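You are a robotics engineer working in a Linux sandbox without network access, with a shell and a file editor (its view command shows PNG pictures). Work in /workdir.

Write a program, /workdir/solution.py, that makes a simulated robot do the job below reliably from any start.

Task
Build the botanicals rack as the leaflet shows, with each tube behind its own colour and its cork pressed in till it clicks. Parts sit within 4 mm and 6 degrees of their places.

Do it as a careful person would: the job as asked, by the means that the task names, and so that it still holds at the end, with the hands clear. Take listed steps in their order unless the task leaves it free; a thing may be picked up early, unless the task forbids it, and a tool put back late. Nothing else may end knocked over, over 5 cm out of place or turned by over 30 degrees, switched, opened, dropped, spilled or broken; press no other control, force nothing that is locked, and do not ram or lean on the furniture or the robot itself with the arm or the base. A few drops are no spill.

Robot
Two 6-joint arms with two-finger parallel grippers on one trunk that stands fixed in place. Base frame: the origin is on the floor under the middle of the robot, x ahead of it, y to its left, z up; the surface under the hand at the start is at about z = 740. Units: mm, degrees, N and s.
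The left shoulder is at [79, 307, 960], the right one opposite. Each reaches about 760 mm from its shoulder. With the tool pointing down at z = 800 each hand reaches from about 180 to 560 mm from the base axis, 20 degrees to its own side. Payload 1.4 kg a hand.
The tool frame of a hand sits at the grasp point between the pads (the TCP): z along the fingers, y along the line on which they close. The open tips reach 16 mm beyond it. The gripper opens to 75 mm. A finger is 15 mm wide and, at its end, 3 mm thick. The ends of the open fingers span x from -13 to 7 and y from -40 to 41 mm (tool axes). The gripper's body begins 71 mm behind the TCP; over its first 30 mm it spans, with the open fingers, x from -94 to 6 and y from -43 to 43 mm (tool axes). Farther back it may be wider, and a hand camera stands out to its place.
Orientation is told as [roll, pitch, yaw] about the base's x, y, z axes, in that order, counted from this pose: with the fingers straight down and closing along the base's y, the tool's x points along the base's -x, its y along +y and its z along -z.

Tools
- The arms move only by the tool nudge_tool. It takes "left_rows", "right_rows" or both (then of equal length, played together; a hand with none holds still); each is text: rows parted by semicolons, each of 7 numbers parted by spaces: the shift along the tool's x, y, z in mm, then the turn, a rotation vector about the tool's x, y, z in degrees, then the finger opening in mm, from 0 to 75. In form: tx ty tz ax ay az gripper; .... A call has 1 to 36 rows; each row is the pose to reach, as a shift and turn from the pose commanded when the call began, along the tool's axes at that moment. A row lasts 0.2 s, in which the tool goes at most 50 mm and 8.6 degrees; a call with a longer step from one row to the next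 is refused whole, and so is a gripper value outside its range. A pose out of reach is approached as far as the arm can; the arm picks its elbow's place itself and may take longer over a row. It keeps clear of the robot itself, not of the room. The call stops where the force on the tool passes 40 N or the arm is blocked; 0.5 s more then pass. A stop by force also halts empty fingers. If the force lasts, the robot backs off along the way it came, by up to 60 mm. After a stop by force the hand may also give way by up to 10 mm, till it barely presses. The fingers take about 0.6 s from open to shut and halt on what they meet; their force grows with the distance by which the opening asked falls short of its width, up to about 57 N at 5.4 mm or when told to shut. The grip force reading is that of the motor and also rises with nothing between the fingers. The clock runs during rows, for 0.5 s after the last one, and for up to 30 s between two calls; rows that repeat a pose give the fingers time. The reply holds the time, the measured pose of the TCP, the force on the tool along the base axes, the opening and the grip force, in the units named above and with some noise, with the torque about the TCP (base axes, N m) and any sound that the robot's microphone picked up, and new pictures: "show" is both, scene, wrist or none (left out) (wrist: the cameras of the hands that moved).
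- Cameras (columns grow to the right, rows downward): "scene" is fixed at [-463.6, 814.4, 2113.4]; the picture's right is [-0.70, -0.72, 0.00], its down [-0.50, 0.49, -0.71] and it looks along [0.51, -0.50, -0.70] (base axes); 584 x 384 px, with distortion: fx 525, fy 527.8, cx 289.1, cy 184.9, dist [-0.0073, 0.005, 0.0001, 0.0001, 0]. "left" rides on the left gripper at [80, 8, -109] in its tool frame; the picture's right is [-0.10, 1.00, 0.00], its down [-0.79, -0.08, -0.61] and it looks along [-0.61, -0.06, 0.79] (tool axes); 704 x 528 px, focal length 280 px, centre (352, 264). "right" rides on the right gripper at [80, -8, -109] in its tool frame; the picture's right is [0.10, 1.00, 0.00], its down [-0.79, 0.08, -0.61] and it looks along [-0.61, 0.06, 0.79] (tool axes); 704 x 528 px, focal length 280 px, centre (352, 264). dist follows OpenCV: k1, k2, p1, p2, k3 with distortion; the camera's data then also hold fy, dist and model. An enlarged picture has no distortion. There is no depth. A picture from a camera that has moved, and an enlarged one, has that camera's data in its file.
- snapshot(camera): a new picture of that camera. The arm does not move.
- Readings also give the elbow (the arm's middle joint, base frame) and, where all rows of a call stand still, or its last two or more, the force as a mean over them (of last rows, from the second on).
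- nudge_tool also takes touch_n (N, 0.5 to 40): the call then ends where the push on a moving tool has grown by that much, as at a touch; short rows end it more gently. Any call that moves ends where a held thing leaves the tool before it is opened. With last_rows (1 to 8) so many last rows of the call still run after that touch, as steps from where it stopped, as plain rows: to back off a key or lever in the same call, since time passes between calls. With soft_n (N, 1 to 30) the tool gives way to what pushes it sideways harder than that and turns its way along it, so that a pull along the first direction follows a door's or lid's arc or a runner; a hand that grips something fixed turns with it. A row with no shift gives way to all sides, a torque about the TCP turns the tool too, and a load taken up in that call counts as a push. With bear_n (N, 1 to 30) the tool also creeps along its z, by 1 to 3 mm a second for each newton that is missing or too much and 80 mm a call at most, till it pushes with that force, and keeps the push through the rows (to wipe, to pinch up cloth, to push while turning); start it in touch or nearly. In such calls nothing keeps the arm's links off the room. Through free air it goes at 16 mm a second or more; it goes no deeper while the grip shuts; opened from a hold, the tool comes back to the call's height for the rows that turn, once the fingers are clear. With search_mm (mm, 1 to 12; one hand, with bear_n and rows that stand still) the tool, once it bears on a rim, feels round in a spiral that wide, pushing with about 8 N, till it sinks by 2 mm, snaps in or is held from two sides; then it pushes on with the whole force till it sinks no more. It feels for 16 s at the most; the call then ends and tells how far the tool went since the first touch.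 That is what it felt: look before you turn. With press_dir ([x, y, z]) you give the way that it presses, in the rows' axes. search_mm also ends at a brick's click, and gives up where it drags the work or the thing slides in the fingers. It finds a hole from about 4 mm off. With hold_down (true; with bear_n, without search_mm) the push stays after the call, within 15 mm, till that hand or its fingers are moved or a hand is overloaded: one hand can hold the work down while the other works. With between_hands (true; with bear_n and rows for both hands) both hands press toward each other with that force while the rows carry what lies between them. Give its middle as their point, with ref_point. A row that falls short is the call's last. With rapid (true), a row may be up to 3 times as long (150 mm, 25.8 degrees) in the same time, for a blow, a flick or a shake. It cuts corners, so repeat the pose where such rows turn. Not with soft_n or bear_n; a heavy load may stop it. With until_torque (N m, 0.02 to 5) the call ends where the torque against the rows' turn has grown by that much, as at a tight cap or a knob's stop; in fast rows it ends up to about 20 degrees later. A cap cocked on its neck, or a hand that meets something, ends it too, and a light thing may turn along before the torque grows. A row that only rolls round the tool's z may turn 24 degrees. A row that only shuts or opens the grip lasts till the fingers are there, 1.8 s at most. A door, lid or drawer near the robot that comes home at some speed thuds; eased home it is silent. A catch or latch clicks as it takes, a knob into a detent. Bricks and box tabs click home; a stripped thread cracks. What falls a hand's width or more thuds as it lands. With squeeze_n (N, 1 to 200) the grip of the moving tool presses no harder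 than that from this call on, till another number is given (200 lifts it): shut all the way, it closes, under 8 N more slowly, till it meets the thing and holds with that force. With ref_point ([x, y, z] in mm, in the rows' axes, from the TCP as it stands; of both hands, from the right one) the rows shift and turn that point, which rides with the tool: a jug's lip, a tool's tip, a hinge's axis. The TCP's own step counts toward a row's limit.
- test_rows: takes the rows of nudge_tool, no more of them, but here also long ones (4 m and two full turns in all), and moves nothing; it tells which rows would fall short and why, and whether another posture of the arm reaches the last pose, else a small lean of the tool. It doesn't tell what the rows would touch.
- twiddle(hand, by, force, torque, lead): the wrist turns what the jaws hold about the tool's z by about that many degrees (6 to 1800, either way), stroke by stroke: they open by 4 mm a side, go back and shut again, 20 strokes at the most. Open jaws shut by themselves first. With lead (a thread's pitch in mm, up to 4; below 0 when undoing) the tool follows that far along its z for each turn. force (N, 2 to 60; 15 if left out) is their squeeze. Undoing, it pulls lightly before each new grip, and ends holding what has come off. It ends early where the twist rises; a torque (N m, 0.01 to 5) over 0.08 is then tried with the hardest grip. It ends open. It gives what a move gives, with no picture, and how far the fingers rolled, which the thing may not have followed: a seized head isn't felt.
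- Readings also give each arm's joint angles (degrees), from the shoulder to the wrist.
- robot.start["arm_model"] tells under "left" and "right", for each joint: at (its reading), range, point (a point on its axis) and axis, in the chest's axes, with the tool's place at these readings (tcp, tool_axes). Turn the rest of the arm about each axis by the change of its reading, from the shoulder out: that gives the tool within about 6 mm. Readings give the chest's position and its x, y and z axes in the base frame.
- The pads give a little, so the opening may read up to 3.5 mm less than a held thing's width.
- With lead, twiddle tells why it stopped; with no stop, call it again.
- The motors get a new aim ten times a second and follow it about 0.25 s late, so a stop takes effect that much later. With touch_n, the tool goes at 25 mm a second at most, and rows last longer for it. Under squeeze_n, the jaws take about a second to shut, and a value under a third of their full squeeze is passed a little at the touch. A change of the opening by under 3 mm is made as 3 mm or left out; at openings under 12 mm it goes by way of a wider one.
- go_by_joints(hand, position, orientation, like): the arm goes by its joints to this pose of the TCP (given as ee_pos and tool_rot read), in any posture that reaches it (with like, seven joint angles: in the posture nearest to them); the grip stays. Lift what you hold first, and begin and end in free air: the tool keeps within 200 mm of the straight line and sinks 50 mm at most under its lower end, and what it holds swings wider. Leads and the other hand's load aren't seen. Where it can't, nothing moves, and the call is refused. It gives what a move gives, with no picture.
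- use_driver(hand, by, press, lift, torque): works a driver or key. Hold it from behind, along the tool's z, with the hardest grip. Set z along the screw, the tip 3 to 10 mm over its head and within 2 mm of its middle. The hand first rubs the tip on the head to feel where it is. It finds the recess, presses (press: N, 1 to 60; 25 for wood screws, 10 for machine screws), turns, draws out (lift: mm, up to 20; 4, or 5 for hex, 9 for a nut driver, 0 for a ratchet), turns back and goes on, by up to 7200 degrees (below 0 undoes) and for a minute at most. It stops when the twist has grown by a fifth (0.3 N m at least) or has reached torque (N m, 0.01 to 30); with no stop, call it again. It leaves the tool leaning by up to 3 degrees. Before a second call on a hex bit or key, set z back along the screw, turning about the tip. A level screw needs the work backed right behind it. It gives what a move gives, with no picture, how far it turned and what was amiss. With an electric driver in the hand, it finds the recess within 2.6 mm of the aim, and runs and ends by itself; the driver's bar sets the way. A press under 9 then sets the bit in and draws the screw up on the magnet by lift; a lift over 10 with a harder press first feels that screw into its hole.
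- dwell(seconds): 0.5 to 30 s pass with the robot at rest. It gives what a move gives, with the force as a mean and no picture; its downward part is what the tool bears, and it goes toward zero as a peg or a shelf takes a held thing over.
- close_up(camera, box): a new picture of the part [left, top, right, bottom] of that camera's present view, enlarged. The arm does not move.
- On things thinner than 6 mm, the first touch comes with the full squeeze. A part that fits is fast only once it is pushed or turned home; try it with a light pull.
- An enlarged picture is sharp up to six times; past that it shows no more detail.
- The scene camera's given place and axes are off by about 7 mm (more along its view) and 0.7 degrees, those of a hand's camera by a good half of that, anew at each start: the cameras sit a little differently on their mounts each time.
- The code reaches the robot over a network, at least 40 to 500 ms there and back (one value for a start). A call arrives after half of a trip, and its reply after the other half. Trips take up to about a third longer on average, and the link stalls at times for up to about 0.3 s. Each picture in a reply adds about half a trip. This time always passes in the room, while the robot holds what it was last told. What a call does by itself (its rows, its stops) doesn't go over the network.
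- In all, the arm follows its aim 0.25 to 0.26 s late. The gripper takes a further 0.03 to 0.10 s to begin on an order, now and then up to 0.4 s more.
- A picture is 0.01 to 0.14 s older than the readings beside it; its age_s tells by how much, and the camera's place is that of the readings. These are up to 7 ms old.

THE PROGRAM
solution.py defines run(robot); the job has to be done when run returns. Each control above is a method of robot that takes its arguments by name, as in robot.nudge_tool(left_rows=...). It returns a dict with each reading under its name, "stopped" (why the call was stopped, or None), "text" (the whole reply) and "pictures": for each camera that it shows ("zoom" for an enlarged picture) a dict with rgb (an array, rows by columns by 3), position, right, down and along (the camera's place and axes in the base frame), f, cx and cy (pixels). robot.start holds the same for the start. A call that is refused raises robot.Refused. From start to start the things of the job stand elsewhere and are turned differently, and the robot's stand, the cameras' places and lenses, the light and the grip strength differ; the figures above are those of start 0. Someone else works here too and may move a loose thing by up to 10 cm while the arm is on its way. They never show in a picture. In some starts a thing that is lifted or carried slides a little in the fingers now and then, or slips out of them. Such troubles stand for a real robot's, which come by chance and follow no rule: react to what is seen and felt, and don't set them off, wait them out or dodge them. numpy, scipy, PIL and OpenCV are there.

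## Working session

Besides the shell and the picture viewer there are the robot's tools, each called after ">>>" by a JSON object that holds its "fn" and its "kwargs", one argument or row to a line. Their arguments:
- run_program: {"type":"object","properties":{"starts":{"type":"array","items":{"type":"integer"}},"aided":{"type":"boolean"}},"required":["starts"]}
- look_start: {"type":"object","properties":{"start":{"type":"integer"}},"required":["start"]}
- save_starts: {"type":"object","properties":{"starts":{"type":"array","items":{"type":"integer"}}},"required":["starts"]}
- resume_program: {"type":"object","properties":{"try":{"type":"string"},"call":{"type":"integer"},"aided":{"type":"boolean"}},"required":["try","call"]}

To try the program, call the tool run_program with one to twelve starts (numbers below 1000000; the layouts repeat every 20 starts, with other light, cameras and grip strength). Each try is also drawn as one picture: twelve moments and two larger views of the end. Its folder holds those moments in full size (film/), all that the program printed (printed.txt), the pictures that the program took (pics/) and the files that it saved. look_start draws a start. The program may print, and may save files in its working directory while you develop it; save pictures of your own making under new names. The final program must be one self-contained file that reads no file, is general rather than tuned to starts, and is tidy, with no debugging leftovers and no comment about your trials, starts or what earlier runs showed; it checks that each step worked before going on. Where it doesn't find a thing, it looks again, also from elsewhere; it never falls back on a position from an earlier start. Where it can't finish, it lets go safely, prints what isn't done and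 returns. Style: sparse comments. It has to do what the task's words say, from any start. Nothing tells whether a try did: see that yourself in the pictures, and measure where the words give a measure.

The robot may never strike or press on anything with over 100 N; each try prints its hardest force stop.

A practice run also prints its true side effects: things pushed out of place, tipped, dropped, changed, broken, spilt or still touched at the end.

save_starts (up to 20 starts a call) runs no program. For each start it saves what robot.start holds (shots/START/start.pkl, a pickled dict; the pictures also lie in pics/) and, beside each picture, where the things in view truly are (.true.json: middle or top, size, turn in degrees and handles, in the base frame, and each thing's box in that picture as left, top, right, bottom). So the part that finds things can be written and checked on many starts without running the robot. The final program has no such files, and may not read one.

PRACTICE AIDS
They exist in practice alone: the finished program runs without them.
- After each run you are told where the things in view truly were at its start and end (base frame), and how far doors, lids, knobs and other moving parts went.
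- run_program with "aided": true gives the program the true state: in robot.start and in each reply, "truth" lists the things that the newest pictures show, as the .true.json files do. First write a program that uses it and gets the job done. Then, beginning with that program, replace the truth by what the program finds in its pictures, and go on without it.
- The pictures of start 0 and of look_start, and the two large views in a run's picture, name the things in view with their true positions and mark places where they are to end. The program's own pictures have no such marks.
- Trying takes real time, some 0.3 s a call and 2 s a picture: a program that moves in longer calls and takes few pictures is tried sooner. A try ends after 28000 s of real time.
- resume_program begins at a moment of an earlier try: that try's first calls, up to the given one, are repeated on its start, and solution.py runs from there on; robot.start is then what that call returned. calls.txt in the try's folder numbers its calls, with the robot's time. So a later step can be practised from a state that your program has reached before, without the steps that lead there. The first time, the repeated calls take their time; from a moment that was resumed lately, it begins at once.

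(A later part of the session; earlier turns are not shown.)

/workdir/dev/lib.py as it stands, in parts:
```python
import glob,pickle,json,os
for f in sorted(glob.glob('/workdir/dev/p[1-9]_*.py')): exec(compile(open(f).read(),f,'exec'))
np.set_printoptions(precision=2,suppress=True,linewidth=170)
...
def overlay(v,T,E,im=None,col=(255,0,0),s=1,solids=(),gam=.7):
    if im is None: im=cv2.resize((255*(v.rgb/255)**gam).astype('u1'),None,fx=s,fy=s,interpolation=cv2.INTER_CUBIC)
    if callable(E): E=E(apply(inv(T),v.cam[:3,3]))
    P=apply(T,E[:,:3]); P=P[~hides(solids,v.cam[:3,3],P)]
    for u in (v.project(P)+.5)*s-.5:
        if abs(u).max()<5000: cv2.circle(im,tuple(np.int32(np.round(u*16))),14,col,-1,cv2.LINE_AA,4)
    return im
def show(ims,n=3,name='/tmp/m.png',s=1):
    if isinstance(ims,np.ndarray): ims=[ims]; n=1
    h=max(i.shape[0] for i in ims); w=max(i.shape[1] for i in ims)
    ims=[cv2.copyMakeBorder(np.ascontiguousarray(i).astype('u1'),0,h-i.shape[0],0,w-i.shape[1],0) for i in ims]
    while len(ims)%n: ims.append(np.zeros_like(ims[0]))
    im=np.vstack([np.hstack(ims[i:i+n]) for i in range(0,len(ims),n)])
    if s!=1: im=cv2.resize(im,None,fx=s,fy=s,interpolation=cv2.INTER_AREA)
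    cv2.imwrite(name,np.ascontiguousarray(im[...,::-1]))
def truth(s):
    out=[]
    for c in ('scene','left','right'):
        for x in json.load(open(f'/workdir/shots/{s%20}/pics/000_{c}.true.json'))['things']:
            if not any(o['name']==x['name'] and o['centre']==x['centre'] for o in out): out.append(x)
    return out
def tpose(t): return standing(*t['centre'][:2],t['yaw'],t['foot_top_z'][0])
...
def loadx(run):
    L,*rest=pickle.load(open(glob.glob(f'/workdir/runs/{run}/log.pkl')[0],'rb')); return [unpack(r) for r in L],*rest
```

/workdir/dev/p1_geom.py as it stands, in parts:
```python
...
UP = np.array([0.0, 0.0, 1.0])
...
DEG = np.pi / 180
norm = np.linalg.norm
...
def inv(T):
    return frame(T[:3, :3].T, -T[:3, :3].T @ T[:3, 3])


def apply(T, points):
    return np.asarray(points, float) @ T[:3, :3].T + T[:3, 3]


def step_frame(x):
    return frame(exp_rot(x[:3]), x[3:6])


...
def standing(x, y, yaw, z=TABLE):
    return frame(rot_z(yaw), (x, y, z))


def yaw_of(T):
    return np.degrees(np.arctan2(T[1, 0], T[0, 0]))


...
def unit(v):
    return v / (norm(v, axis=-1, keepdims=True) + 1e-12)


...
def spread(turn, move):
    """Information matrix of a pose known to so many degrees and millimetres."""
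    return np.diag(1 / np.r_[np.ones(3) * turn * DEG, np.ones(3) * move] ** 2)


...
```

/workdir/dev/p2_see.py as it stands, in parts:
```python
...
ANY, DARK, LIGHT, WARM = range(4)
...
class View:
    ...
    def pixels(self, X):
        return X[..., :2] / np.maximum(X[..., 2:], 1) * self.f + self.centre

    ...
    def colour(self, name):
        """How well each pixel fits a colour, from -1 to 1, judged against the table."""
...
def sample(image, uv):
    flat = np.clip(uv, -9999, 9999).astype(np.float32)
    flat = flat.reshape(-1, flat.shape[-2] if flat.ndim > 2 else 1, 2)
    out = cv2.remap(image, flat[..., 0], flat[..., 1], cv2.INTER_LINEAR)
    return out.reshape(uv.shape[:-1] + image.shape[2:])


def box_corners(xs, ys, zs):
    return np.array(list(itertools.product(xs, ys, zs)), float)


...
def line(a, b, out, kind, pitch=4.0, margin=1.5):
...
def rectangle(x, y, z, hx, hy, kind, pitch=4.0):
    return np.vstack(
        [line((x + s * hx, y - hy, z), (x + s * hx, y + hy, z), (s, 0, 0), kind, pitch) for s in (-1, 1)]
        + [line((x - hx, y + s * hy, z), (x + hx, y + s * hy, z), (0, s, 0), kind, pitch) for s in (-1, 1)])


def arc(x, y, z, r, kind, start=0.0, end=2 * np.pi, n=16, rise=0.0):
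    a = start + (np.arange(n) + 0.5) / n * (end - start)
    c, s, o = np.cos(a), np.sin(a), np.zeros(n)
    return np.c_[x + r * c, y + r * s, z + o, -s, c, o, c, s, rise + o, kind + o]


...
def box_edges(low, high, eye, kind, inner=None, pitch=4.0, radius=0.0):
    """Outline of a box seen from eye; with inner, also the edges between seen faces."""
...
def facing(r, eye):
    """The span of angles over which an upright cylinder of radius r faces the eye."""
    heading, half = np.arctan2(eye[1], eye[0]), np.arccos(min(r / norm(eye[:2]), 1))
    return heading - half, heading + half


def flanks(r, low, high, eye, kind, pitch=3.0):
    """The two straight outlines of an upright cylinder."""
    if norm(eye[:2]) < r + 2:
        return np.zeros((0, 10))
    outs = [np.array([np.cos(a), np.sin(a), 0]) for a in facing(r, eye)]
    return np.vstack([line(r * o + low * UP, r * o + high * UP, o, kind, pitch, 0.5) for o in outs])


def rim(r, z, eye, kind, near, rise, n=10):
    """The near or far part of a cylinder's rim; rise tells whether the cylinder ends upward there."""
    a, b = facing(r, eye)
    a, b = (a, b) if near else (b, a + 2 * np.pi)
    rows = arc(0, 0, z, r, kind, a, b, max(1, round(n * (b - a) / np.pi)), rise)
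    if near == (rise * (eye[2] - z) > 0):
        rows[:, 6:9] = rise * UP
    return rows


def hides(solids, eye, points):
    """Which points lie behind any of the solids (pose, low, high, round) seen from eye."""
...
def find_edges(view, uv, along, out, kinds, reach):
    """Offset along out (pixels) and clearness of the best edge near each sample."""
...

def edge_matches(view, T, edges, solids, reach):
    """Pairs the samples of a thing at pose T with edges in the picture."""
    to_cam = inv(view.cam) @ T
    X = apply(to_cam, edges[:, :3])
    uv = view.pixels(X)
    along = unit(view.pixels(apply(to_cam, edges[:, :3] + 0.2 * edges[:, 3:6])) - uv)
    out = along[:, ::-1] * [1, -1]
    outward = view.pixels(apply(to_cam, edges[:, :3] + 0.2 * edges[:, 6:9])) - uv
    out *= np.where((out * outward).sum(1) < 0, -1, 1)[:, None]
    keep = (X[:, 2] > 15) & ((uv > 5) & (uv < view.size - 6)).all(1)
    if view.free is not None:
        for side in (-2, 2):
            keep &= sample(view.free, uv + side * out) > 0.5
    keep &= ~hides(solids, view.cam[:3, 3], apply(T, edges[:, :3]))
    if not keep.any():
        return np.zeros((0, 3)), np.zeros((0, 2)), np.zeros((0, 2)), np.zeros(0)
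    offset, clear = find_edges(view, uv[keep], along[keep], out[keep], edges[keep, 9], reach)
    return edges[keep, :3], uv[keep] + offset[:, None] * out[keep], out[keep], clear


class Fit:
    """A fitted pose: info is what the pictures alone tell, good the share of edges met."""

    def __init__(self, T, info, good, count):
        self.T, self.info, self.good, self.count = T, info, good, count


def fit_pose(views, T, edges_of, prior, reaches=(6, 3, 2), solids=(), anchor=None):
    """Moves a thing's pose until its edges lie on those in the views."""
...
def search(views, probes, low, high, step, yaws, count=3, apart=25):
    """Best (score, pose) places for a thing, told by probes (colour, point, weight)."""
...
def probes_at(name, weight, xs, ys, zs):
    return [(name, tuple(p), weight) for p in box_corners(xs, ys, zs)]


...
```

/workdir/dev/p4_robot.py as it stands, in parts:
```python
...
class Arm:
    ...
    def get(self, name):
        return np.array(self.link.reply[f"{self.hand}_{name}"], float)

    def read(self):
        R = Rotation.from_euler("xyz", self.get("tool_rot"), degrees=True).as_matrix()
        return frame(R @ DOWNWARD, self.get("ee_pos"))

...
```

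```bash
cd /workdir; python3 - <<'E'
s=open('dev/p2_see.py').read()
i=s.index('def flanks('); j=s.index('def rim(')
s=s[:i]+'''def flanks(r, low, high, eye, kind, pitch=3.0, r_high=None):
    """The two straight outlines of an upright cylinder or cone."""
    r_high = r if r_high is None else r_high
    level = r + (r_high - r) * (eye[2] - low) / (high - low)
    if norm(eye[:2]) < abs(level) + 2:
        return np.zeros((0, 10))
    outs = [np.array([np.cos(a), np.sin(a), 0]) for a in facing(level, eye)]
    return np.vstack([line(r * o + low * UP, r_high * o + high * UP, o, kind, pitch, 0.5) for o in outs])


'''+s[j:]
i=s.index('def edge_matches('); j=s.index('class Fit:')
s=s[:i]+'''def in_sight(view, T, edges, solids):
    """The samples of a thing at pose T that show, with their pixels and directions."""
    to_cam = inv(view.cam) @ T
    X = apply(to_cam, edges[:, :3])
    uv = view.pixels(X)
    along = unit(view.pixels(apply(to_cam, edges[:, :3] + 0.2 * edges[:, 3:6])) - uv)
    out = along[:, ::-1] * [1, -1]
    outward = view.pixels(apply(to_cam, edges[:, :3] + 0.2 * edges[:, 6:9])) - uv
    out *= np.where((out * outward).sum(1) < 0, -1, 1)[:, None]
    keep = (X[:, 2] > 15) & ((uv > 5) & (uv < view.size - 6)).all(1)
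    if view.free is not None:
        for side in (-2, 2):
            keep &= sample(view.free, uv + side * out) > 0.5
    keep &= ~hides(solids, view.cam[:3, 3], apply(T, edges[:, :3]))
    return edges[keep], uv[keep], along[keep], out[keep]


def edge_matches(view, T, edges, solids, reach):
    """Pairs the samples of a thing at pose T with edges in the picture."""
    edges, uv, along, out = in_sight(view, T, edges, solids)
    if not len(edges):
        return edges[:, :3], uv, out, np.zeros(0)
    offset, clear = find_edges(view, uv, along, out, edges[:, 9], reach)
    return edges[:, :3], uv + offset[:, None] * out, out, clear


def snap(view, T, edges_of, steps, solids, grain):
    """Tries a grid of steps, grain millimetres apart, and keeps the one whose outline stands out most."""
    edges, uv, _, out = in_sight(view, T, edges_of(apply(inv(T), view.cam[:3, 3])), solids)
    if len(edges) < 8:
        return T
    edges, out = edges[::1 + len(edges) // 90], out[::1 + len(edges) // 90]
    to_cam = inv(view.cam) @ T @ steps
    X = edges[:, :3] @ to_cam[:, :3, :3].transpose(0, 2, 1) + to_cam[:, None, :3, 3]
    uv, across = view.pixels(X), out * np.maximum(0.6 * grain * view.f / np.maximum(X[..., 2:], 30), 1.5)
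    change = sample(view.tones, uv + across) - sample(view.tones, uv - across)
    light, warm, kinds = change[..., 0], change[..., 1] + change[..., 2], edges[:, 9]
    sharp = np.select([kinds == DARK, kinds == LIGHT, kinds == WARM],
                      [light, -light, 0.3 * abs(light) - warm], 0.6 * np.hypot(light, warm))
    seen = sample(view.free, uv + across) * sample(view.free, uv - across)
    return T @ steps[(np.tanh(sharp / 0.3) * seen).mean(1).argmax()]


def step_grid(*ranges):
    """All steps from six lists: turns about x, y, z (degrees), shifts along them."""
    return np.array([step_frame(np.r_[np.array(x[:3]) * DEG, x[3:]]) for x in itertools.product(*ranges)])


'''+s[j:]
s=s.replace('''    flat = np.clip(uv, -9999, 9999).astype(np.float32)
''','''    if not uv.size:
        return np.zeros(uv.shape[:-1] + image.shape[2:])
    flat = np.clip(uv, -9999, 9999).astype(np.float32)
''')
open('dev/p2_see.py','w').write(s)
E
cat > dev/p3_things.py <<'E'


# ------------------------------------------------------------- the parts
# Each part's own frame stands in the middle of its underside.

BASE_TOP, SLOT_X, SHOULDER = 24.0, 140.0, 77.0
HOLES = np.array([-105.0, -63.0, -21.0, 21.0, 63.0, 105.0])
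LABELS = ("blue", "brown", "pink", "yellow", "green", "white")
BLOCK_PLACES = box_corners((-55, 0, 55), (-30, 30), [5])
BAND = (92.5, 109.5)
BASE_MARKS = np.vstack(
    [rectangle(0, -35, BASE_TOP + 0.2, 126, 11, LIGHT)]
    + [rectangle(s * SLOT_X, 0, BASE_TOP, 7.65, 25.7, DARK, 3) for s in (-1, 1)]
    + [arc(x, 0, BASE_TOP, 13.5, DARK) for x in HOLES])
RAIL_MARKS = np.vstack(
    [rectangle(s * SLOT_X, 0, 12, 7.75, 11.6, ANY, 3) for s in (-1, 1)]
    + [arc(x, 0, 12, 13.5, ANY) for x in HOLES])


def block_of(x, y, low, high):
    return (-x, -y, low), (x, y, high), False


def rod(r, low, high):
    return (-r, -r, low), (r, r, high), True


def unhidden(edges, eye, solid):
    return edges[~hides([(np.eye(4), *solid)], eye, edges[:, :3])]


def base_edges(eye):
    return np.vstack([box_edges((-160, -50, 0), (160, 50, BASE_TOP), eye, DARK), BASE_MARKS])


def rail_edges(eye):
    return np.vstack([box_edges((-160, -25, 0), (160, 25, 12), eye, WARM, radius=0.3), RAIL_MARKS])


def block_edges(eye):
    return box_edges((-85, -56, 0), (85, 56, 36), eye, WARM)


def side_edges(eye):
    body = box_edges((-7, -25, 0), (7, 25, SHOULDER), eye, WARM, ANY, 3, 1.2)
    body = body[(abs(body[:, 1]) > 12) | (body[:, 2] < SHOULDER - 2)]
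    tenon = box_edges((-7, -11.1, SHOULDER), (7, 11.1, 92), eye, ANY, ANY, 3, 1.2)
    return np.vstack([unhidden(body, eye, block_of(7, 11.1, SHOULDER, 92)), tenon[tenon[:, 2] > SHOULDER + 1.5]])


def cork_edges(eye):
    stem = np.vstack([flanks(9.8, 1, 11, eye, WARM, 2), rim(9.8, 0.5, eye, WARM, True, -1)])
    return np.vstack([unhidden(stem, eye, rod(13.5, 11, 26)), flanks(13.5, 11, 24, eye, WARM, 2),
                      rim(13.5, 11, eye, ANY, True, -1), rim(13.5, 24.1, eye, ANY, True, 1),
                      rim(12.3, 26, eye, WARM, False, 1, 14)])


def tube_edges(eye):
    return np.vstack([flanks(12.8, *BAND, eye, ANY, 2), rim(12.8, BAND[0], eye, ANY, True, -1, 14),
                      rim(12.8, BAND[1], eye, ANY, True, 1, 14), rim(12.8, BAND[1], eye, ANY, False, 1, 14),
                      flanks(12.5, 3, BAND[0], eye, ANY, 4), rim(12.5, 0, eye, ANY, True, -1)])


def pestle_edges(eye):
    return np.vstack([flanks(11.5, 3, 100, eye, ANY), flanks(11.5, 100, 125, eye, ANY, r_high=13),
                      rim(10.5, 133, eye, ANY, True, 1), rim(10.5, 133, eye, ANY, False, 1)])


def ring(name, weight, r, z, n=6):
    return [(name, (r * np.cos(a), r * np.sin(a), z), weight) for a in np.arange(n) * 2 * np.pi / n]


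class Kind:
    """What one sort of part looks like. Its look repeats every period degrees (0: round)."""

    def __init__(self, name, edges, solids, probes, period, turn_step=0, sure=0.6):
        self.name, self.edges, self.solids, self.probes = name, edges, solids, probes
        self.period, self.sure = period, sure
        self.yaws = np.arange(0, period, turn_step) if period else [0]
        self.corners = np.vstack([box_corners(*zip(low, high)) for low, high, _ in solids])
        self.height = self.corners[:, 2].max()
        turns = np.arange(-3, 4) * turn_step / 2.5 if period else [0]
        self.steps = step_grid([0], [0], turns, np.arange(-12, 13, 3), np.arange(-12, 13, 3), [0])


BASE = Kind("base", base_edges, [block_of(160, 50, 0, BASE_TOP)],
            [p for name, x in zip(LABELS, HOLES) for p in probes_at(name, 1, (x - 8, x + 8), (-39, -31), [BASE_TOP])]
            + probes_at("slate", 0.6, np.linspace(-145, 145, 7), (-12, 15, 38), [BASE_TOP])
            + probes_at("slate", -0.6, np.linspace(-120, 120, 4), (-75, 75), [0]), 360, 3)
RAIL = Kind("rail", rail_edges, [block_of(160, 25, 0, 12)],
            probes_at("wood", 1, np.linspace(-152, 152, 9), (-19, 19), [12])
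            + probes_at("wood", -1, np.linspace(-150, 150, 7), (-42, 42), [6])
            + probes_at("wood", -2, (-176, 176), (-12, 12), [6]), 180, 3)
BLOCK = Kind("block", block_edges, [block_of(85, 56, 0, 36)],
             probes_at("wood", 1, np.linspace(-77, 77, 5), (-49, 0, 49), [36])
             + probes_at("wood", -1, np.linspace(-70, 70, 3), (-85, 85), [18])
             + probes_at("wood", -1, (-112, 112), (-35, 0, 35), [18]), 180, 5)
SIDE = Kind("side", side_edges, [block_of(7, 25, 0, SHOULDER), block_of(7, 11.1, SHOULDER, 92)],
            probes_at("wood", 1, [0], (-20, 0, 20), (6, 40, 72)) + probes_at("wood", 2, [0], [0], [88])
            + probes_at("wood", -0.4, (-24, 24), (-12, 12), (6, 72))
            + probes_at("wood", -0.4, [0], (-42, 42), (6, 72)), 180, 15)
CORK = Kind("cork", cork_edges, [rod(9.8, 0, 11), rod(13.5, 11, 26)],
            ring("wood", 1, 8, 22) + ring("wood", -0.75, 26, 16, 8), 0)
TUBE = Kind("tube", tube_edges, [rod(12.7, 0, 125)], [], 0)
PESTLE = Kind("pestle", pestle_edges, [rod(11.5, 0, 100), rod(13, 100, 137)], [], 0)
AREA = np.array([190.0, -580.0]), np.array([680.0, 500.0])
ON_TABLE = np.diag(1 / np.r_[0.5 * DEG, 0.5 * DEG, 10 * DEG, 15, 15, 3] ** 2)


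def fit_standing(view, kind, T, solids=(), prior=ON_TABLE):
    """Finds a thing that stands within about 12 mm of T."""
    T = snap(view, T, kind.edges, kind.steps, solids, 3)
    return fit_pose([view], T, kind.edges, prior, (6, 4, 3, 2, 2), solids)


def search_base(view, solids=()):
    best = None
    for _, T in search([view], BASE.probes, (220, -300), (680, 260), 4, BASE.yaws, 2):
        fit = fit_pose([view], T, base_edges, spread(4, 20), (14, 10, 7, 5, 3, 2, 2), solids)
        if best is None or fit.good * fit.count > best.good * best.count:
            best = fit
    return best
E
cat > /tmp/t20.py <<'E'
import sys,time; sys.path.insert(0,'/workdir/dev')
from lib import *
def load(s):
    V,x,_=loadx(f'009_start{s}'); tr=truth(s); B=tpose([t for t in tr if 'base' in t['name']][0]); G=standing(*x[42:])@inv(B)
    return V,[(t['name'],G@tpose(t)) for t in tr]
if __name__=='__main__':
  kind={'side':SIDE,'cork':CORK,'rail':RAIL,'block':BLOCK}[sys.argv[1]]; n={'side':2,'cork':5}.get(kind.name,1); ims=[]
  for s in range(20,30):
    V,tr=load(s); Ts=[T for nm,T in tr if kind.name in nm]; t=time.time()
    c=search(V,kind.probes,*AREA,4,kind.yaws,n+3,22 if n>1 else 60); o=[]
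    for sc,T in c:
        d=min([norm((T-U)[:2,3]) for U in Ts] or [999])
        fs=[(fit_standing(v,kind,T),v) for v in sorted(V,key=lambda v:-len(in_sight(v,T,kind.edges(apply(inv(T),v.cam[:3,3])),())[0])/norm(v.cam[:3,3]-T[:3,3]))[:3]]
        o.append(f"{sc:.2f}/{d:.0f}["+' '.join(f"{f.good:.2f}:{min([norm((f.T-U)[:2,3]) for U in Ts] or [999]):.0f}" for f,v in fs)+']')
    print(s,round(time.time()-t,1),' '.join(o))
E
for k in side cork rail block; do echo $k; python3 /tmp/t20.py $k; done
```

```text
side
20 0.6 0.80/4[0.97:3 0.96:2 0.65:4] 0.78/4[0.90:1 0.95:2 0.92:2] 0.75/657[0.60:660 0.56:663 0.00:657] 0.71/680[0.56:673 0.63:691 0.00:680] 0.71/633[0.48:643 0.59:641 0.58:625]
21 0.5 0.84/4[0.93:1 0.81:2 0.73:3] 0.74/2[0.55:5 0.93:1 0.70:2] 0.71/465[0.43:456 0.39:452 0.14:479] 0.68/324[0.58:315 0.23:310 0.50:327] 0.68/492[0.50:484 0.20:507 0.33:485]
22 0.5 0.79/3[0.98:2 0.86:2 0.71:3] 0.76/714[0.54:710 0.13:719 0.00:714] 0.75/3[0.69:4 0.83:1 0.72:5] 0.72/635[0.65:635 0.24:624 0.35:647] 0.72/738[0.32:724 0.09:739 0.00:738]
23 0.5 0.63/557[0.29:554 0.49:555 0.48:556] 0.63/8[0.48:6 0.47:17 0.51:4] 0.62/196[0.30:199 0.18:194 0.00:188] 0.59/14[0.54:17 0.59:4 0.63:4] 0.58/297[0.35:299 0.46:306 0.46:313]
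24 0.6 0.80/1[0.89:1 0.91:1 0.85:3] 0.70/4[0.95:1 0.97:2 0.98:1] 0.66/383[0.34:385 0.18:378 0.70:381] 0.66/477[0.29:485 0.26:463 0.00:468] 0.65/145[0.29:133 0.15:150 0.23:155]
25 0.5 0.81/6[0.86:5 0.77:5 0.69:3] 0.78/3[0.89:1 0.79:5 0.91:3] 0.72/862[0.25:857 0.58:861 0.00:862] 0.67/842[0.26:830 0.00:842 0.00:842] 0.65/818[0.26:821 0.68:831 0.00:818]
26 0.5 0.81/1[0.93:2 0.95:1 0.65:2] 0.76/2[0.87:4 0.95:1 0.95:2] 0.71/614[0.37:616 0.23:604 0.20:617] 0.69/688[0.54:701 0.12:687 0.00:688] 0.68/590[0.28:581 0.35:581 0.07:581]
27 0.5 0.75/1[0.96:2 0.84:2 0.73:3] 0.64/5[0.41:7 0.51:5 0.57:7] 0.63/448[0.53:458 0.41:454 0.48:456] 0.61/456[0.44:464 0.28:458 0.00:456] 0.60/432[0.25:444 0.36:434 0.34:435]
28 0.5 0.74/644[0.65:637 0.00:644 0.00:644] 0.73/609[0.56:622 0.35:600 0.60:621] 0.72/565[0.58:575 0.38:557 0.36:572] 0.71/3[0.86:2 0.92:2 0.75:4] 0.71/3[0.85:3 0.73:2 0.86:1]
29 0.4 0.76/2[0.93:1 0.93:1 0.60:4] 0.75/744[0.46:746 0.40:743 0.00:744] 0.74/678[0.62:688 0.31:681 0.44:687] 0.73/717[0.43:702 0.23:712 0.00:717] 0.72/654[0.54:670 0.25:642 0.41:667]
cork
20 0.4 0.87/5[0.94:2 0.94:3 0.89:1] 0.80/2[0.93:2 0.95:3 0.91:0] 0.79/3[0.92:1 0.91:2 0.95:3] 0.73/4[0.95:1 0.93:2 0.85:2] 0.68/145[0.42:145 0.55:146 0.59:131] 0.61/5[0.52:13 0.84:2 0.91:2] 0.53/54[0.50:51 0.61:57 0.56:50] 0.53/117[0.43:119 0.60:111 0.40:116]
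21 0.4 0.85/2[0.85:1 0.68:5 0.94:3] 0.85/3[0.93:1 0.97:4 0.95:2] 0.84/1[0.77:2 0.94:1 0.87:0] 0.83/1[0.95:1 0.80:3 0.94:1] 0.67/170[0.47:160 0.45:164 0.54:157] 0.60/2[0.57:6 0.96:2 0.98:1] 0.55/596[0.64:597 0.57:591 0.47:600] 0.51/73[0.52:71 0.47:76 0.52:79]
22 0.4 0.85/2[0.89:3 0.94:3 0.73:4] 0.84/2[0.94:3 0.72:4 0.94:1] 0.82/3[0.98:4 0.62:4 0.85:7] 0.81/3[0.96:2 0.81:5 0.89:2] 0.80/1[0.97:5 0.93:2 0.93:1] 0.60/285[0.51:293 0.44:297 0.57:286] 0.55/727[0.56:732 0.27:724 0.00:727] 0.54/751[0.53:757 0.32:742 0.00:751]
23 0.4 0.91/1[0.78:2 0.82:2 0.96:1] 0.85/2[0.89:4 0.98:3 0.96:4] 0.85/1[0.93:2 0.94:2 0.98:2] 0.84/2[0.98:1 1.00:2 0.93:2] 0.77/0[0.91:1 0.76:2 0.92:3] 0.72/306[0.39:314 0.43:308 0.45:316] 0.55/629[0.37:632 0.39:624 0.40:615] 0.48/585[0.38:573 0.43:573 0.36:580]
24 0.4 0.87/2[0.98:6 0.92:3 0.87:2] 0.83/1[0.92:2 0.96:4 0.95:7] 0.79/3[0.93:3 0.97:6 0.91:2] 0.77/2[0.91:5 0.96:3 0.96:1] 0.72/1[0.94:3 0.96:1 0.92:2] 0.68/237[0.37:234 0.51:230 0.73:242] 0.54/663[0.47:667 0.44:661 0.76:649] 0.50/84[0.41:92 0.54:80 0.45:78]
25 0.4 0.87/2[0.91:1 0.90:5 0.91:2] 0.84/3[0.93:1 0.88:5 0.88:3] 0.79/1[0.87:2 0.96:3 0.96:3] 0.78/3[0.93:6 0.95:2 0.88:8] 0.73/0[0.90:0 0.79:4 0.85:1] 0.60/144[0.42:135 0.40:138 0.41:143] 0.54/563[0.20:551 0.25:565 0.39:562] 0.52/722[0.31:726 0.53:707 0.33:723]
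26 0.4 0.86/1[0.97:4 0.92:1 0.92:2] 0.86/3[0.95:5 0.96:2 0.95:2] 0.85/2[0.93:3 0.93:3 0.97:5] 0.82/2[0.93:3 0.91:3 0.90:4] 0.78/1[0.98:3 0.98:2 0.93:1] 0.63/151[0.46:149 0.46:156 0.49:155] 0.56/631[0.53:637 0.39:638 0.47:626] 0.55/86[0.43:85 0.53:87 0.45:90]
27 0.4 0.86/4[0.96:3 0.91:2 0.96:2] 0.81/2[0.94:3 0.94:2 0.93:5] 0.79/2[0.98:2 0.95:3 0.91:2] 0.78/1[0.87:6 0.93:4 1.00:4] 0.68/135[0.40:133 0.49:132 0.58:125] 0.63/5[0.95:3 0.92:2 1.00:1] 0.53/188[0.28:193 0.00:188 0.00:188] 0.48/464[0.66:462 0.48:468 0.50:480]
28 0.4 0.86/3[0.84:2 0.95:3 0.94:1] 0.85/2[0.95:6 0.96:4 0.93:2] 0.83/2[0.96:2 0.91:4 0.97:4] 0.81/2[0.96:4 0.98:1 0.96:2] 0.74/1[0.93:2 0.92:2 0.98:1] 0.66/156[0.35:153 0.51:148 0.42:154] 0.56/610[0.49:613 0.57:619 0.67:595] 0.55/632[0.47:637 0.00:632 0.00:632]
29 0.4 0.83/4[0.95:2 0.95:4 0.96:1] 0.81/2[0.91:3 0.96:2 0.96:2] 0.80/1[0.91:2 0.89:1 0.92:5] 0.79/3[0.91:3 0.86:0 0.91:2] 0.74/1[0.95:4 0.91:1 0.98:1] 0.69/664[0.42:669 0.00:664 0.00:664] 0.62/264[0.51:270 0.41:279 0.48:271] 0.57/688[0.34:683 0.00:688 0.00:688]
rail
20 0.5 0.93/1[0.99:1 0.97:2 1.00:2] 0.64/71[0.60:83 0.62:82 0.72:82] 0.63/73[0.61:86 0.64:85 0.63:87] 0.50/455[0.43:457 0.57:447 0.50:458]
21 0.5 0.91/2[0.90:1 1.00:1 1.00:1] 0.65/73[0.63:84 0.60:84 0.63:84] 0.61/71[0.60:83 0.62:84 0.63:84] 0.45/271[0.26:279 0.28:283 0.18:278]
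22 0.5 0.95/3[1.00:2 0.98:1 0.94:3] 0.62/68[0.51:57 0.51:66 0.44:71] 0.60/73[0.63:84 0.62:85 0.77:85] 0.45/153[0.41:153 0.37:146 0.31:154]
23 0.4 0.77/1[0.99:2 1.00:1 0.99:2] 0.59/113[0.56:125 0.44:116 0.53:124] 0.49/73[0.31:86 0.37:86 0.39:85] 0.49/532[0.29:530 0.25:530 0.34:531]
24 0.5 0.84/2[0.92:1 0.97:1 0.98:0] 0.58/75[0.57:84 0.59:84 0.78:83] 0.52/69[0.57:83 0.63:81 0.64:85] 0.49/336[0.35:339 0.38:339 0.39:327]
25 0.5 0.85/4[1.00:2 0.93:1 0.90:1] 0.48/77[0.66:85 0.64:85 0.74:86] 0.47/70[0.62:82 0.59:84 0.54:82] 0.44/154[0.45:152 0.52:169 0.48:169]
26 0.5 0.91/1[1.00:1 1.00:1 1.00:0] 0.64/69[0.63:83 0.61:84 0.82:84] 0.56/71[0.63:84 0.65:85 0.62:84] 0.46/153[0.37:167 0.40:168 0.41:167]
27 0.5 0.48/538[0.28:533 0.39:534 0.30:531] 0.46/1[1.00:2 0.99:2 0.98:1] 0.44/269[0.25:276 0.28:269 0.32:272] 0.41/113[0.52:109 0.59:127 0.60:126]
28 0.5 0.91/3[0.99:1 1.00:1 0.97:2] 0.55/71[0.66:83 0.63:84 0.67:83] 0.54/70[0.67:85 0.52:67 0.74:86] 0.47/506[0.12:498 0.33:515 0.00:506]
29 0.5 0.94/2[1.00:1 0.99:1 0.92:1] 0.64/70[0.63:83 0.62:84 0.62:82] 0.59/70[0.61:84 0.61:86 0.61:84] 0.45/221[0.30:218 0.39:222 0.31:220]
block
20 0.4 0.65/999[0.88:999 0.88:999 0.84:999] 0.46/999[0.79:999 0.71:999 0.73:999] 0.43/999[0.23:999 0.08:999 0.09:999] 0.42/999[0.37:999 0.27:999 0.48:999]
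21 0.4 0.67/999[0.81:999 0.74:999 0.77:999] 0.46/999[0.34:999 0.26:999 0.38:999] 0.40/999[0.42:999 0.32:999 0.30:999] 0.35/999[0.03:999 0.21:999 0.38:999]
22 0.4 0.69/999[0.89:999 0.90:999 0.75:999] 0.42/999[0.06:999 0.38:999 0.11:999] 0.41/999[0.25:999 0.20:999 0.20:999] 0.39/999[0.28:999 0.29:999 0.25:999]
23 0.4 0.63/9[0.86:3 0.82:5 0.89:4] 0.54/906[0.40:912 0.74:908 0.71:915] 0.47/672[0.39:680 0.40:677 0.42:660] 0.45/69[0.17:66 0.21:72 0.17:63]
24 0.4 0.61/5[0.85:1 0.91:1 0.73:5] 0.51/266[0.44:261 0.36:270 0.51:275] 0.46/316[0.38:319 0.40:324 0.36:326] 0.45/66[0.41:72 0.52:63 0.51:56]
25 0.4 0.67/5[0.85:2 0.88:3 0.79:4] 0.44/618[0.19:606 0.18:632 0.11:624] 0.38/352[0.60:340 0.52:366 0.00:352] 0.37/64[0.17:74 0.15:71 0.28:65]
26 0.4 0.62/5[0.84:2 0.73:3 0.94:1] 0.43/306[0.23:321 0.51:305 0.00:306] 0.41/66[0.25:81 0.41:60 0.51:63] 0.40/206[0.21:205 0.11:207 0.20:215]
27 0.4 0.71/4[0.93:2 0.81:3 0.60:10] 0.47/431[0.42:434 0.38:440 0.38:445] 0.46/468[0.23:465 0.19:458 0.22:462] 0.43/99[0.28:100 0.13:86 0.34:104]
28 0.4 0.67/3[0.90:0 0.81:2 0.77:2] 0.43/840[0.03:826 0.00:844 0.36:822] 0.41/203[0.60:198 0.55:203 0.77:202] 0.40/185[0.28:190 0.47:193 0.13:191]
29 0.4 0.66/999[0.84:999 0.82:999 0.87:999] 0.43/999[0.62:999 0.73:999 0.78:999] 0.42/999[0.10:999 0.13:999 0.21:999] 0.41/999[0.63:999 0.70:999 0.45:999]
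```

```bash
cd /workdir; cat > /tmp/t21.py <<'E'
import sys; sys.path.insert(0,'/tmp')
from t20 import *
ims=[]
for s in (23,27):
    V,tr=load(s)
    for v in [V[0],V[5],V[10],V[11]]:
        im=None
        for nm,T in tr:
            if 'side' in nm: im=overlay(v,T,side_edges,im)
        ims.append(im[:400])
    for v in [V[0],V[5],V[10],V[11]]: ims.append(np.dstack([(v.colour('wood')+1)*127]*3)[:400])
show(ims,4,s=.7)
E
python3 /tmp/t21.py
```

```text
(no output)
```

View /tmp/m.png

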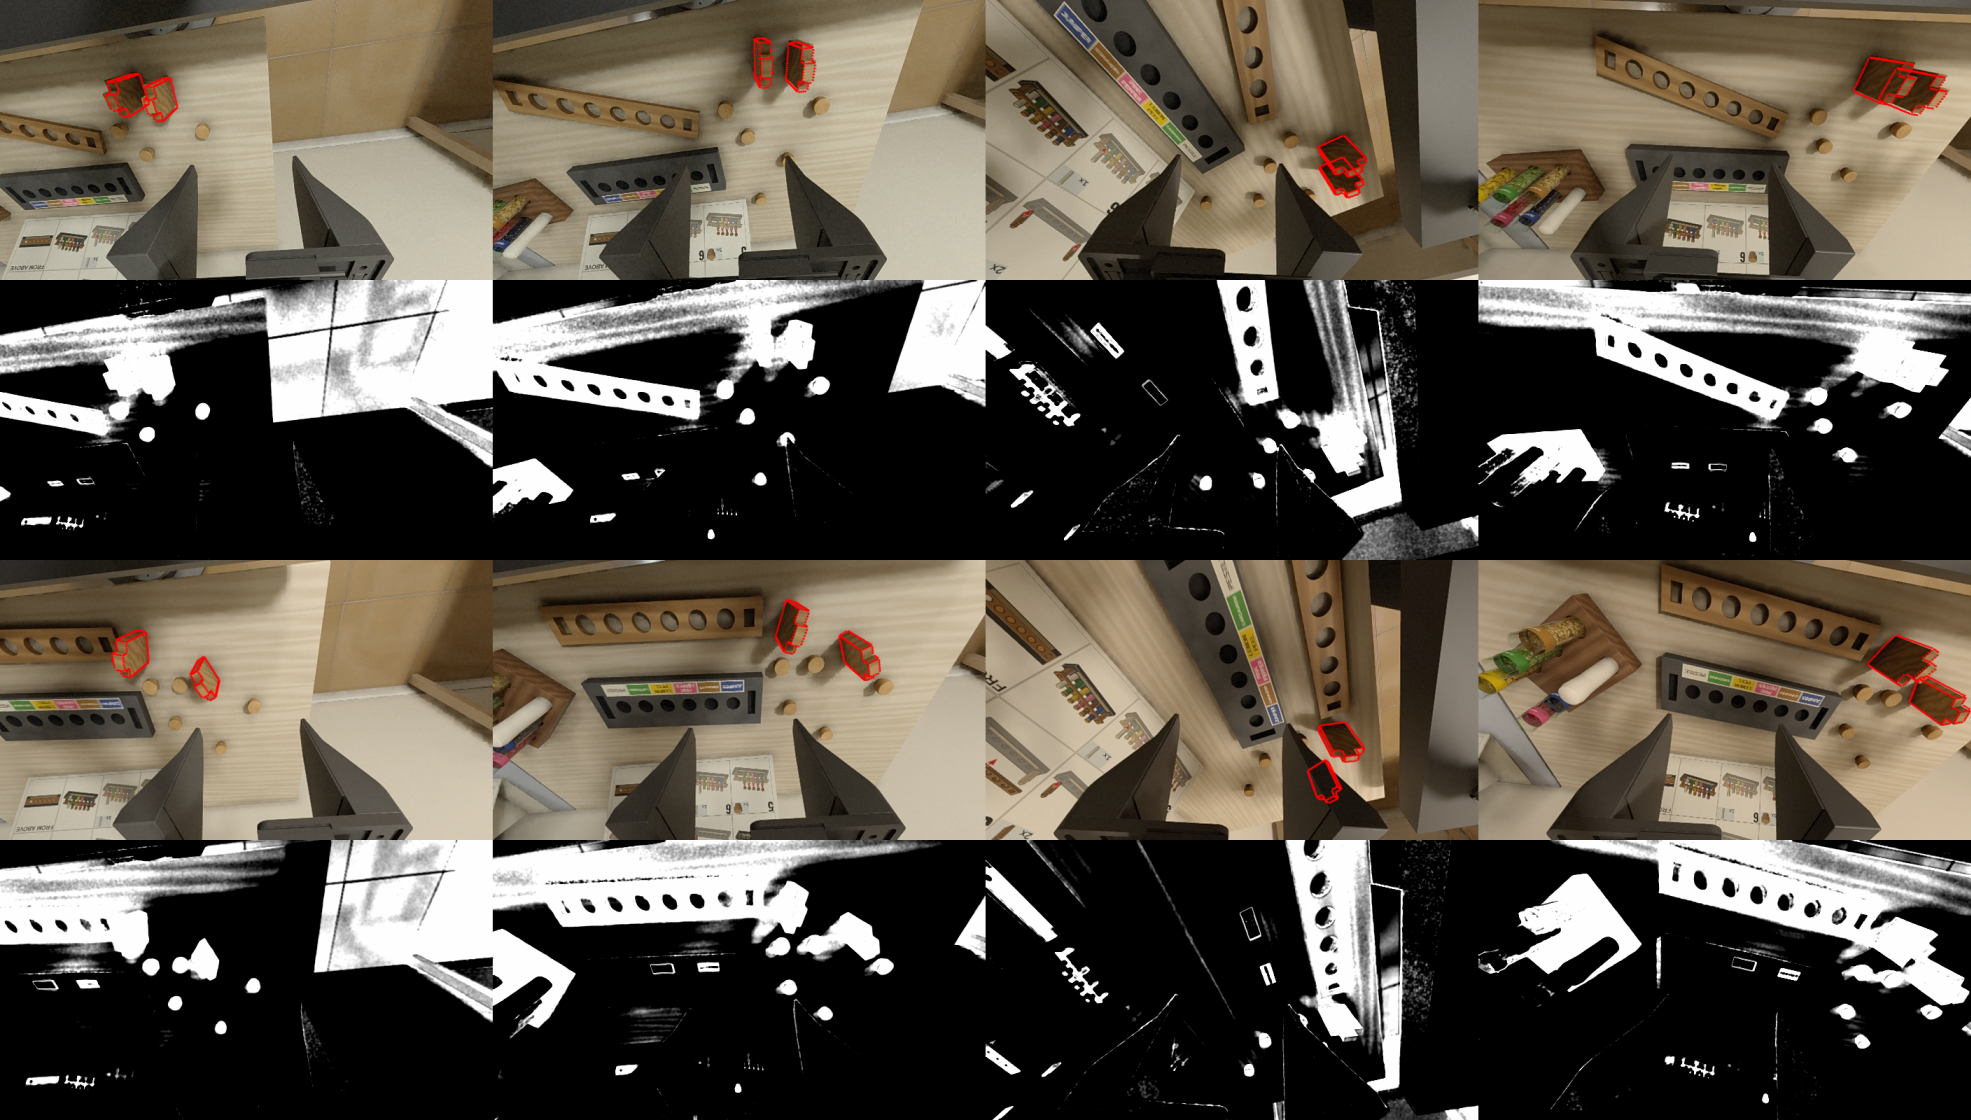

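```bash
cd /workdir; cat > /tmp/t22.py <<'E'
import sys; sys.path.insert(0,'/tmp')
from t20 import *
KN={'side':SIDE,'cork':CORK,'rail':RAIL,'block':BLOCK,'base':BASE,'tube':TUBE,'pestle':PESTLE}
S={k:[] for k in ('table','side','cork','rail','block')}; rng=np.random.default_rng(0)
for s in range(20,30):
    V,tr=load(s); th=[(k,K,T) for nm,T in tr for k,K in KN.items() if k in nm]
    if not any(k=='block' for k,_,_ in th):
        tb=[T for k,K,T in th if k in('tube','pestle')]; th.append(('block',BLOCK,standing(*np.mean([T[:2,3] for T in tb],0),yaw_of(tb[0]))))
    big=lambda ex=None:[(T,np.array(lo)-7,np.array(hi)+7,r) for k,K,T in th if T is not ex for lo,hi,r in K.solids]
    bx=[T for k,K,T in th if k=='base'][0][0,3]
    for v in V:
        v.colour('wood'); eye=v.cam[:3,3]
        def take(P,k,sol):
            P=P[~hides(sol,eye,P)]; X=apply(inv(v.cam),P); uv=v.pixels(X); ok=(sample(v.free,uv)>.99)&(X[:,2]>20); S[k].append(sample(v.tones,uv[ok])-v.table)
        take(np.c_[rng.uniform(165,bx+60,1500),rng.uniform(-450,300,1500),np.full(1500,740.)],'table',big())
        for k,K,T in th:
            P={'side':rng.uniform([0,-14,15],[0,14,70],(20,3)),'cork':rng.uniform([-4,-4,16],[4,4,24],(6,3)),'rail':rng.uniform([-150,18,12],[150,20,12],(20,3)),'block':rng.uniform([-75,-48,36],[75,48,36],(40,3))}.get(k)
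            if P is not None: take(apply(T,P),k,big(T))
S={k:np.vstack(x) for k,x in S.items()}; pickle.dump(S,open('/tmp/cols.pkl','wb'))
for k,X in S.items():
    print(k,len(X))
    for lo,hi in ((-3,-1.5),(-1.5,-1),(-1,-.6),(-.6,-.3),(-.3,0),(0,1)):
        Y=X[(X[:,0]>lo)&(X[:,0]<=hi)]
        if len(Y)>40: print('  ',lo,hi,len(Y),'r',np.percentile(Y[:,1],[5,50,95]),'g',np.percentile(Y[:,2],[5,50,95]))
best=[]
for a in (0,.5,1,1.5,2):
  for b in np.arange(0,.6,.05):
    for c in np.arange(.05,.45,.025):
        f=lambda X:(X[:,1]*a+X[:,2]*(2-a)+b*np.clip(X[:,0],-1.2,0)-c>0).mean()
        r=[f(X) for X in S.values()]; best.append((r[0]*4+sum(1-x for x in r[1:]),a,round(b,2),round(c,3),np.round(r,3)))
for b in sorted(best,key=lambda b:b[0])[:5]: print(b)
E
python3 /tmp/t22.py
```

```text
table 52282
   -3 -1.5 601 r [-0.03  0.06  0.36] g [-0.11  0.04  0.54]
   -1.5 -1 2295 r [-0.01  0.22  0.31] g [-0.02  0.34  0.53]
   -1 -0.6 4748 r [0.04 0.11 0.23] g [0.07 0.21 0.4 ]
   -0.6 -0.3 6596 r [0.01 0.05 0.18] g [0.02 0.1  0.33]
   -0.3 0 14473 r [-0.01  0.01  0.12] g [-0.02  0.03  0.24]
   0 1 23565 r [-0.04 -0.01  0.06] g [-0.07 -0.02  0.06]
side 2151
   -3 -1.5 255 r [0.37 0.45 0.5 ] g [0.48 0.61 0.75]
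   -1.5 -1 971 r [0.33 0.4  0.46] g [0.56 0.67 0.79]
   -1 -0.6 205 r [0.24 0.3  0.36] g [0.38 0.53 0.66]
   -0.6 -0.3 358 r [0.19 0.22 0.26] g [0.31 0.42 0.51]
   -0.3 0 345 r [0.15 0.18 0.21] g [0.25 0.32 0.41]
cork 2475
   -1.5 -1 82 r [0.32 0.38 0.47] g [0.53 0.74 0.96]
   -1 -0.6 234 r [0.24 0.29 0.36] g [0.43 0.54 0.76]
   -0.6 -0.3 435 r [0.19 0.23 0.28] g [0.35 0.44 0.55]
   -0.3 0 1075 r [0.15 0.17 0.2 ] g [0.27 0.33 0.39]
   0 1 631 r [0.14 0.15 0.18] g [0.23 0.29 0.33]
rail 1524
   -1.5 -1 63 r [0.32 0.35 0.39] g [0.51 0.58 0.69]
   -1 -0.6 523 r [0.23 0.28 0.33] g [0.36 0.49 0.6 ]
   -0.6 -0.3 637 r [0.18 0.23 0.28] g [0.25 0.4  0.51]
   -0.3 0 262 r [0.13 0.17 0.21] g [0.13 0.28 0.38]
block 417
   -3 -1.5 63 r [0.34 0.39 0.45] g [0.25 0.35 0.45]
   -1.5 -1 158 r [0.3  0.35 0.41] g [0.25 0.35 0.45]
   -1 -0.6 182 r [0.26 0.29 0.35] g [0.22 0.3  0.38]
(np.float64(0.10663621225347121), 2, np.float64(0.3), np.float64(0.225), array([0.02, 1.  , 1.  , 0.97, 0.99]))
(np.float64(0.12235696900915582), 2, np.float64(0.25), np.float64(0.25), array([0.02, 1.  , 1.  , 0.96, 0.99]))
(np.float64(0.15083334425070188), 2, np.float64(0.3), np.float64(0.25), array([0.01, 0.99, 0.99, 0.93, 0.97]))
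(np.float64(0.15840234519882765), 2, np.float64(0.35), np.float64(0.225), array([0.01, 0.99, 0.99, 0.94, 0.95]))
(np.float64(0.1783184183616353), 2, np.float64(0.25), np.float64(0.225), array([0.04, 1.  , 1.  , 0.98, 0.99]))
```

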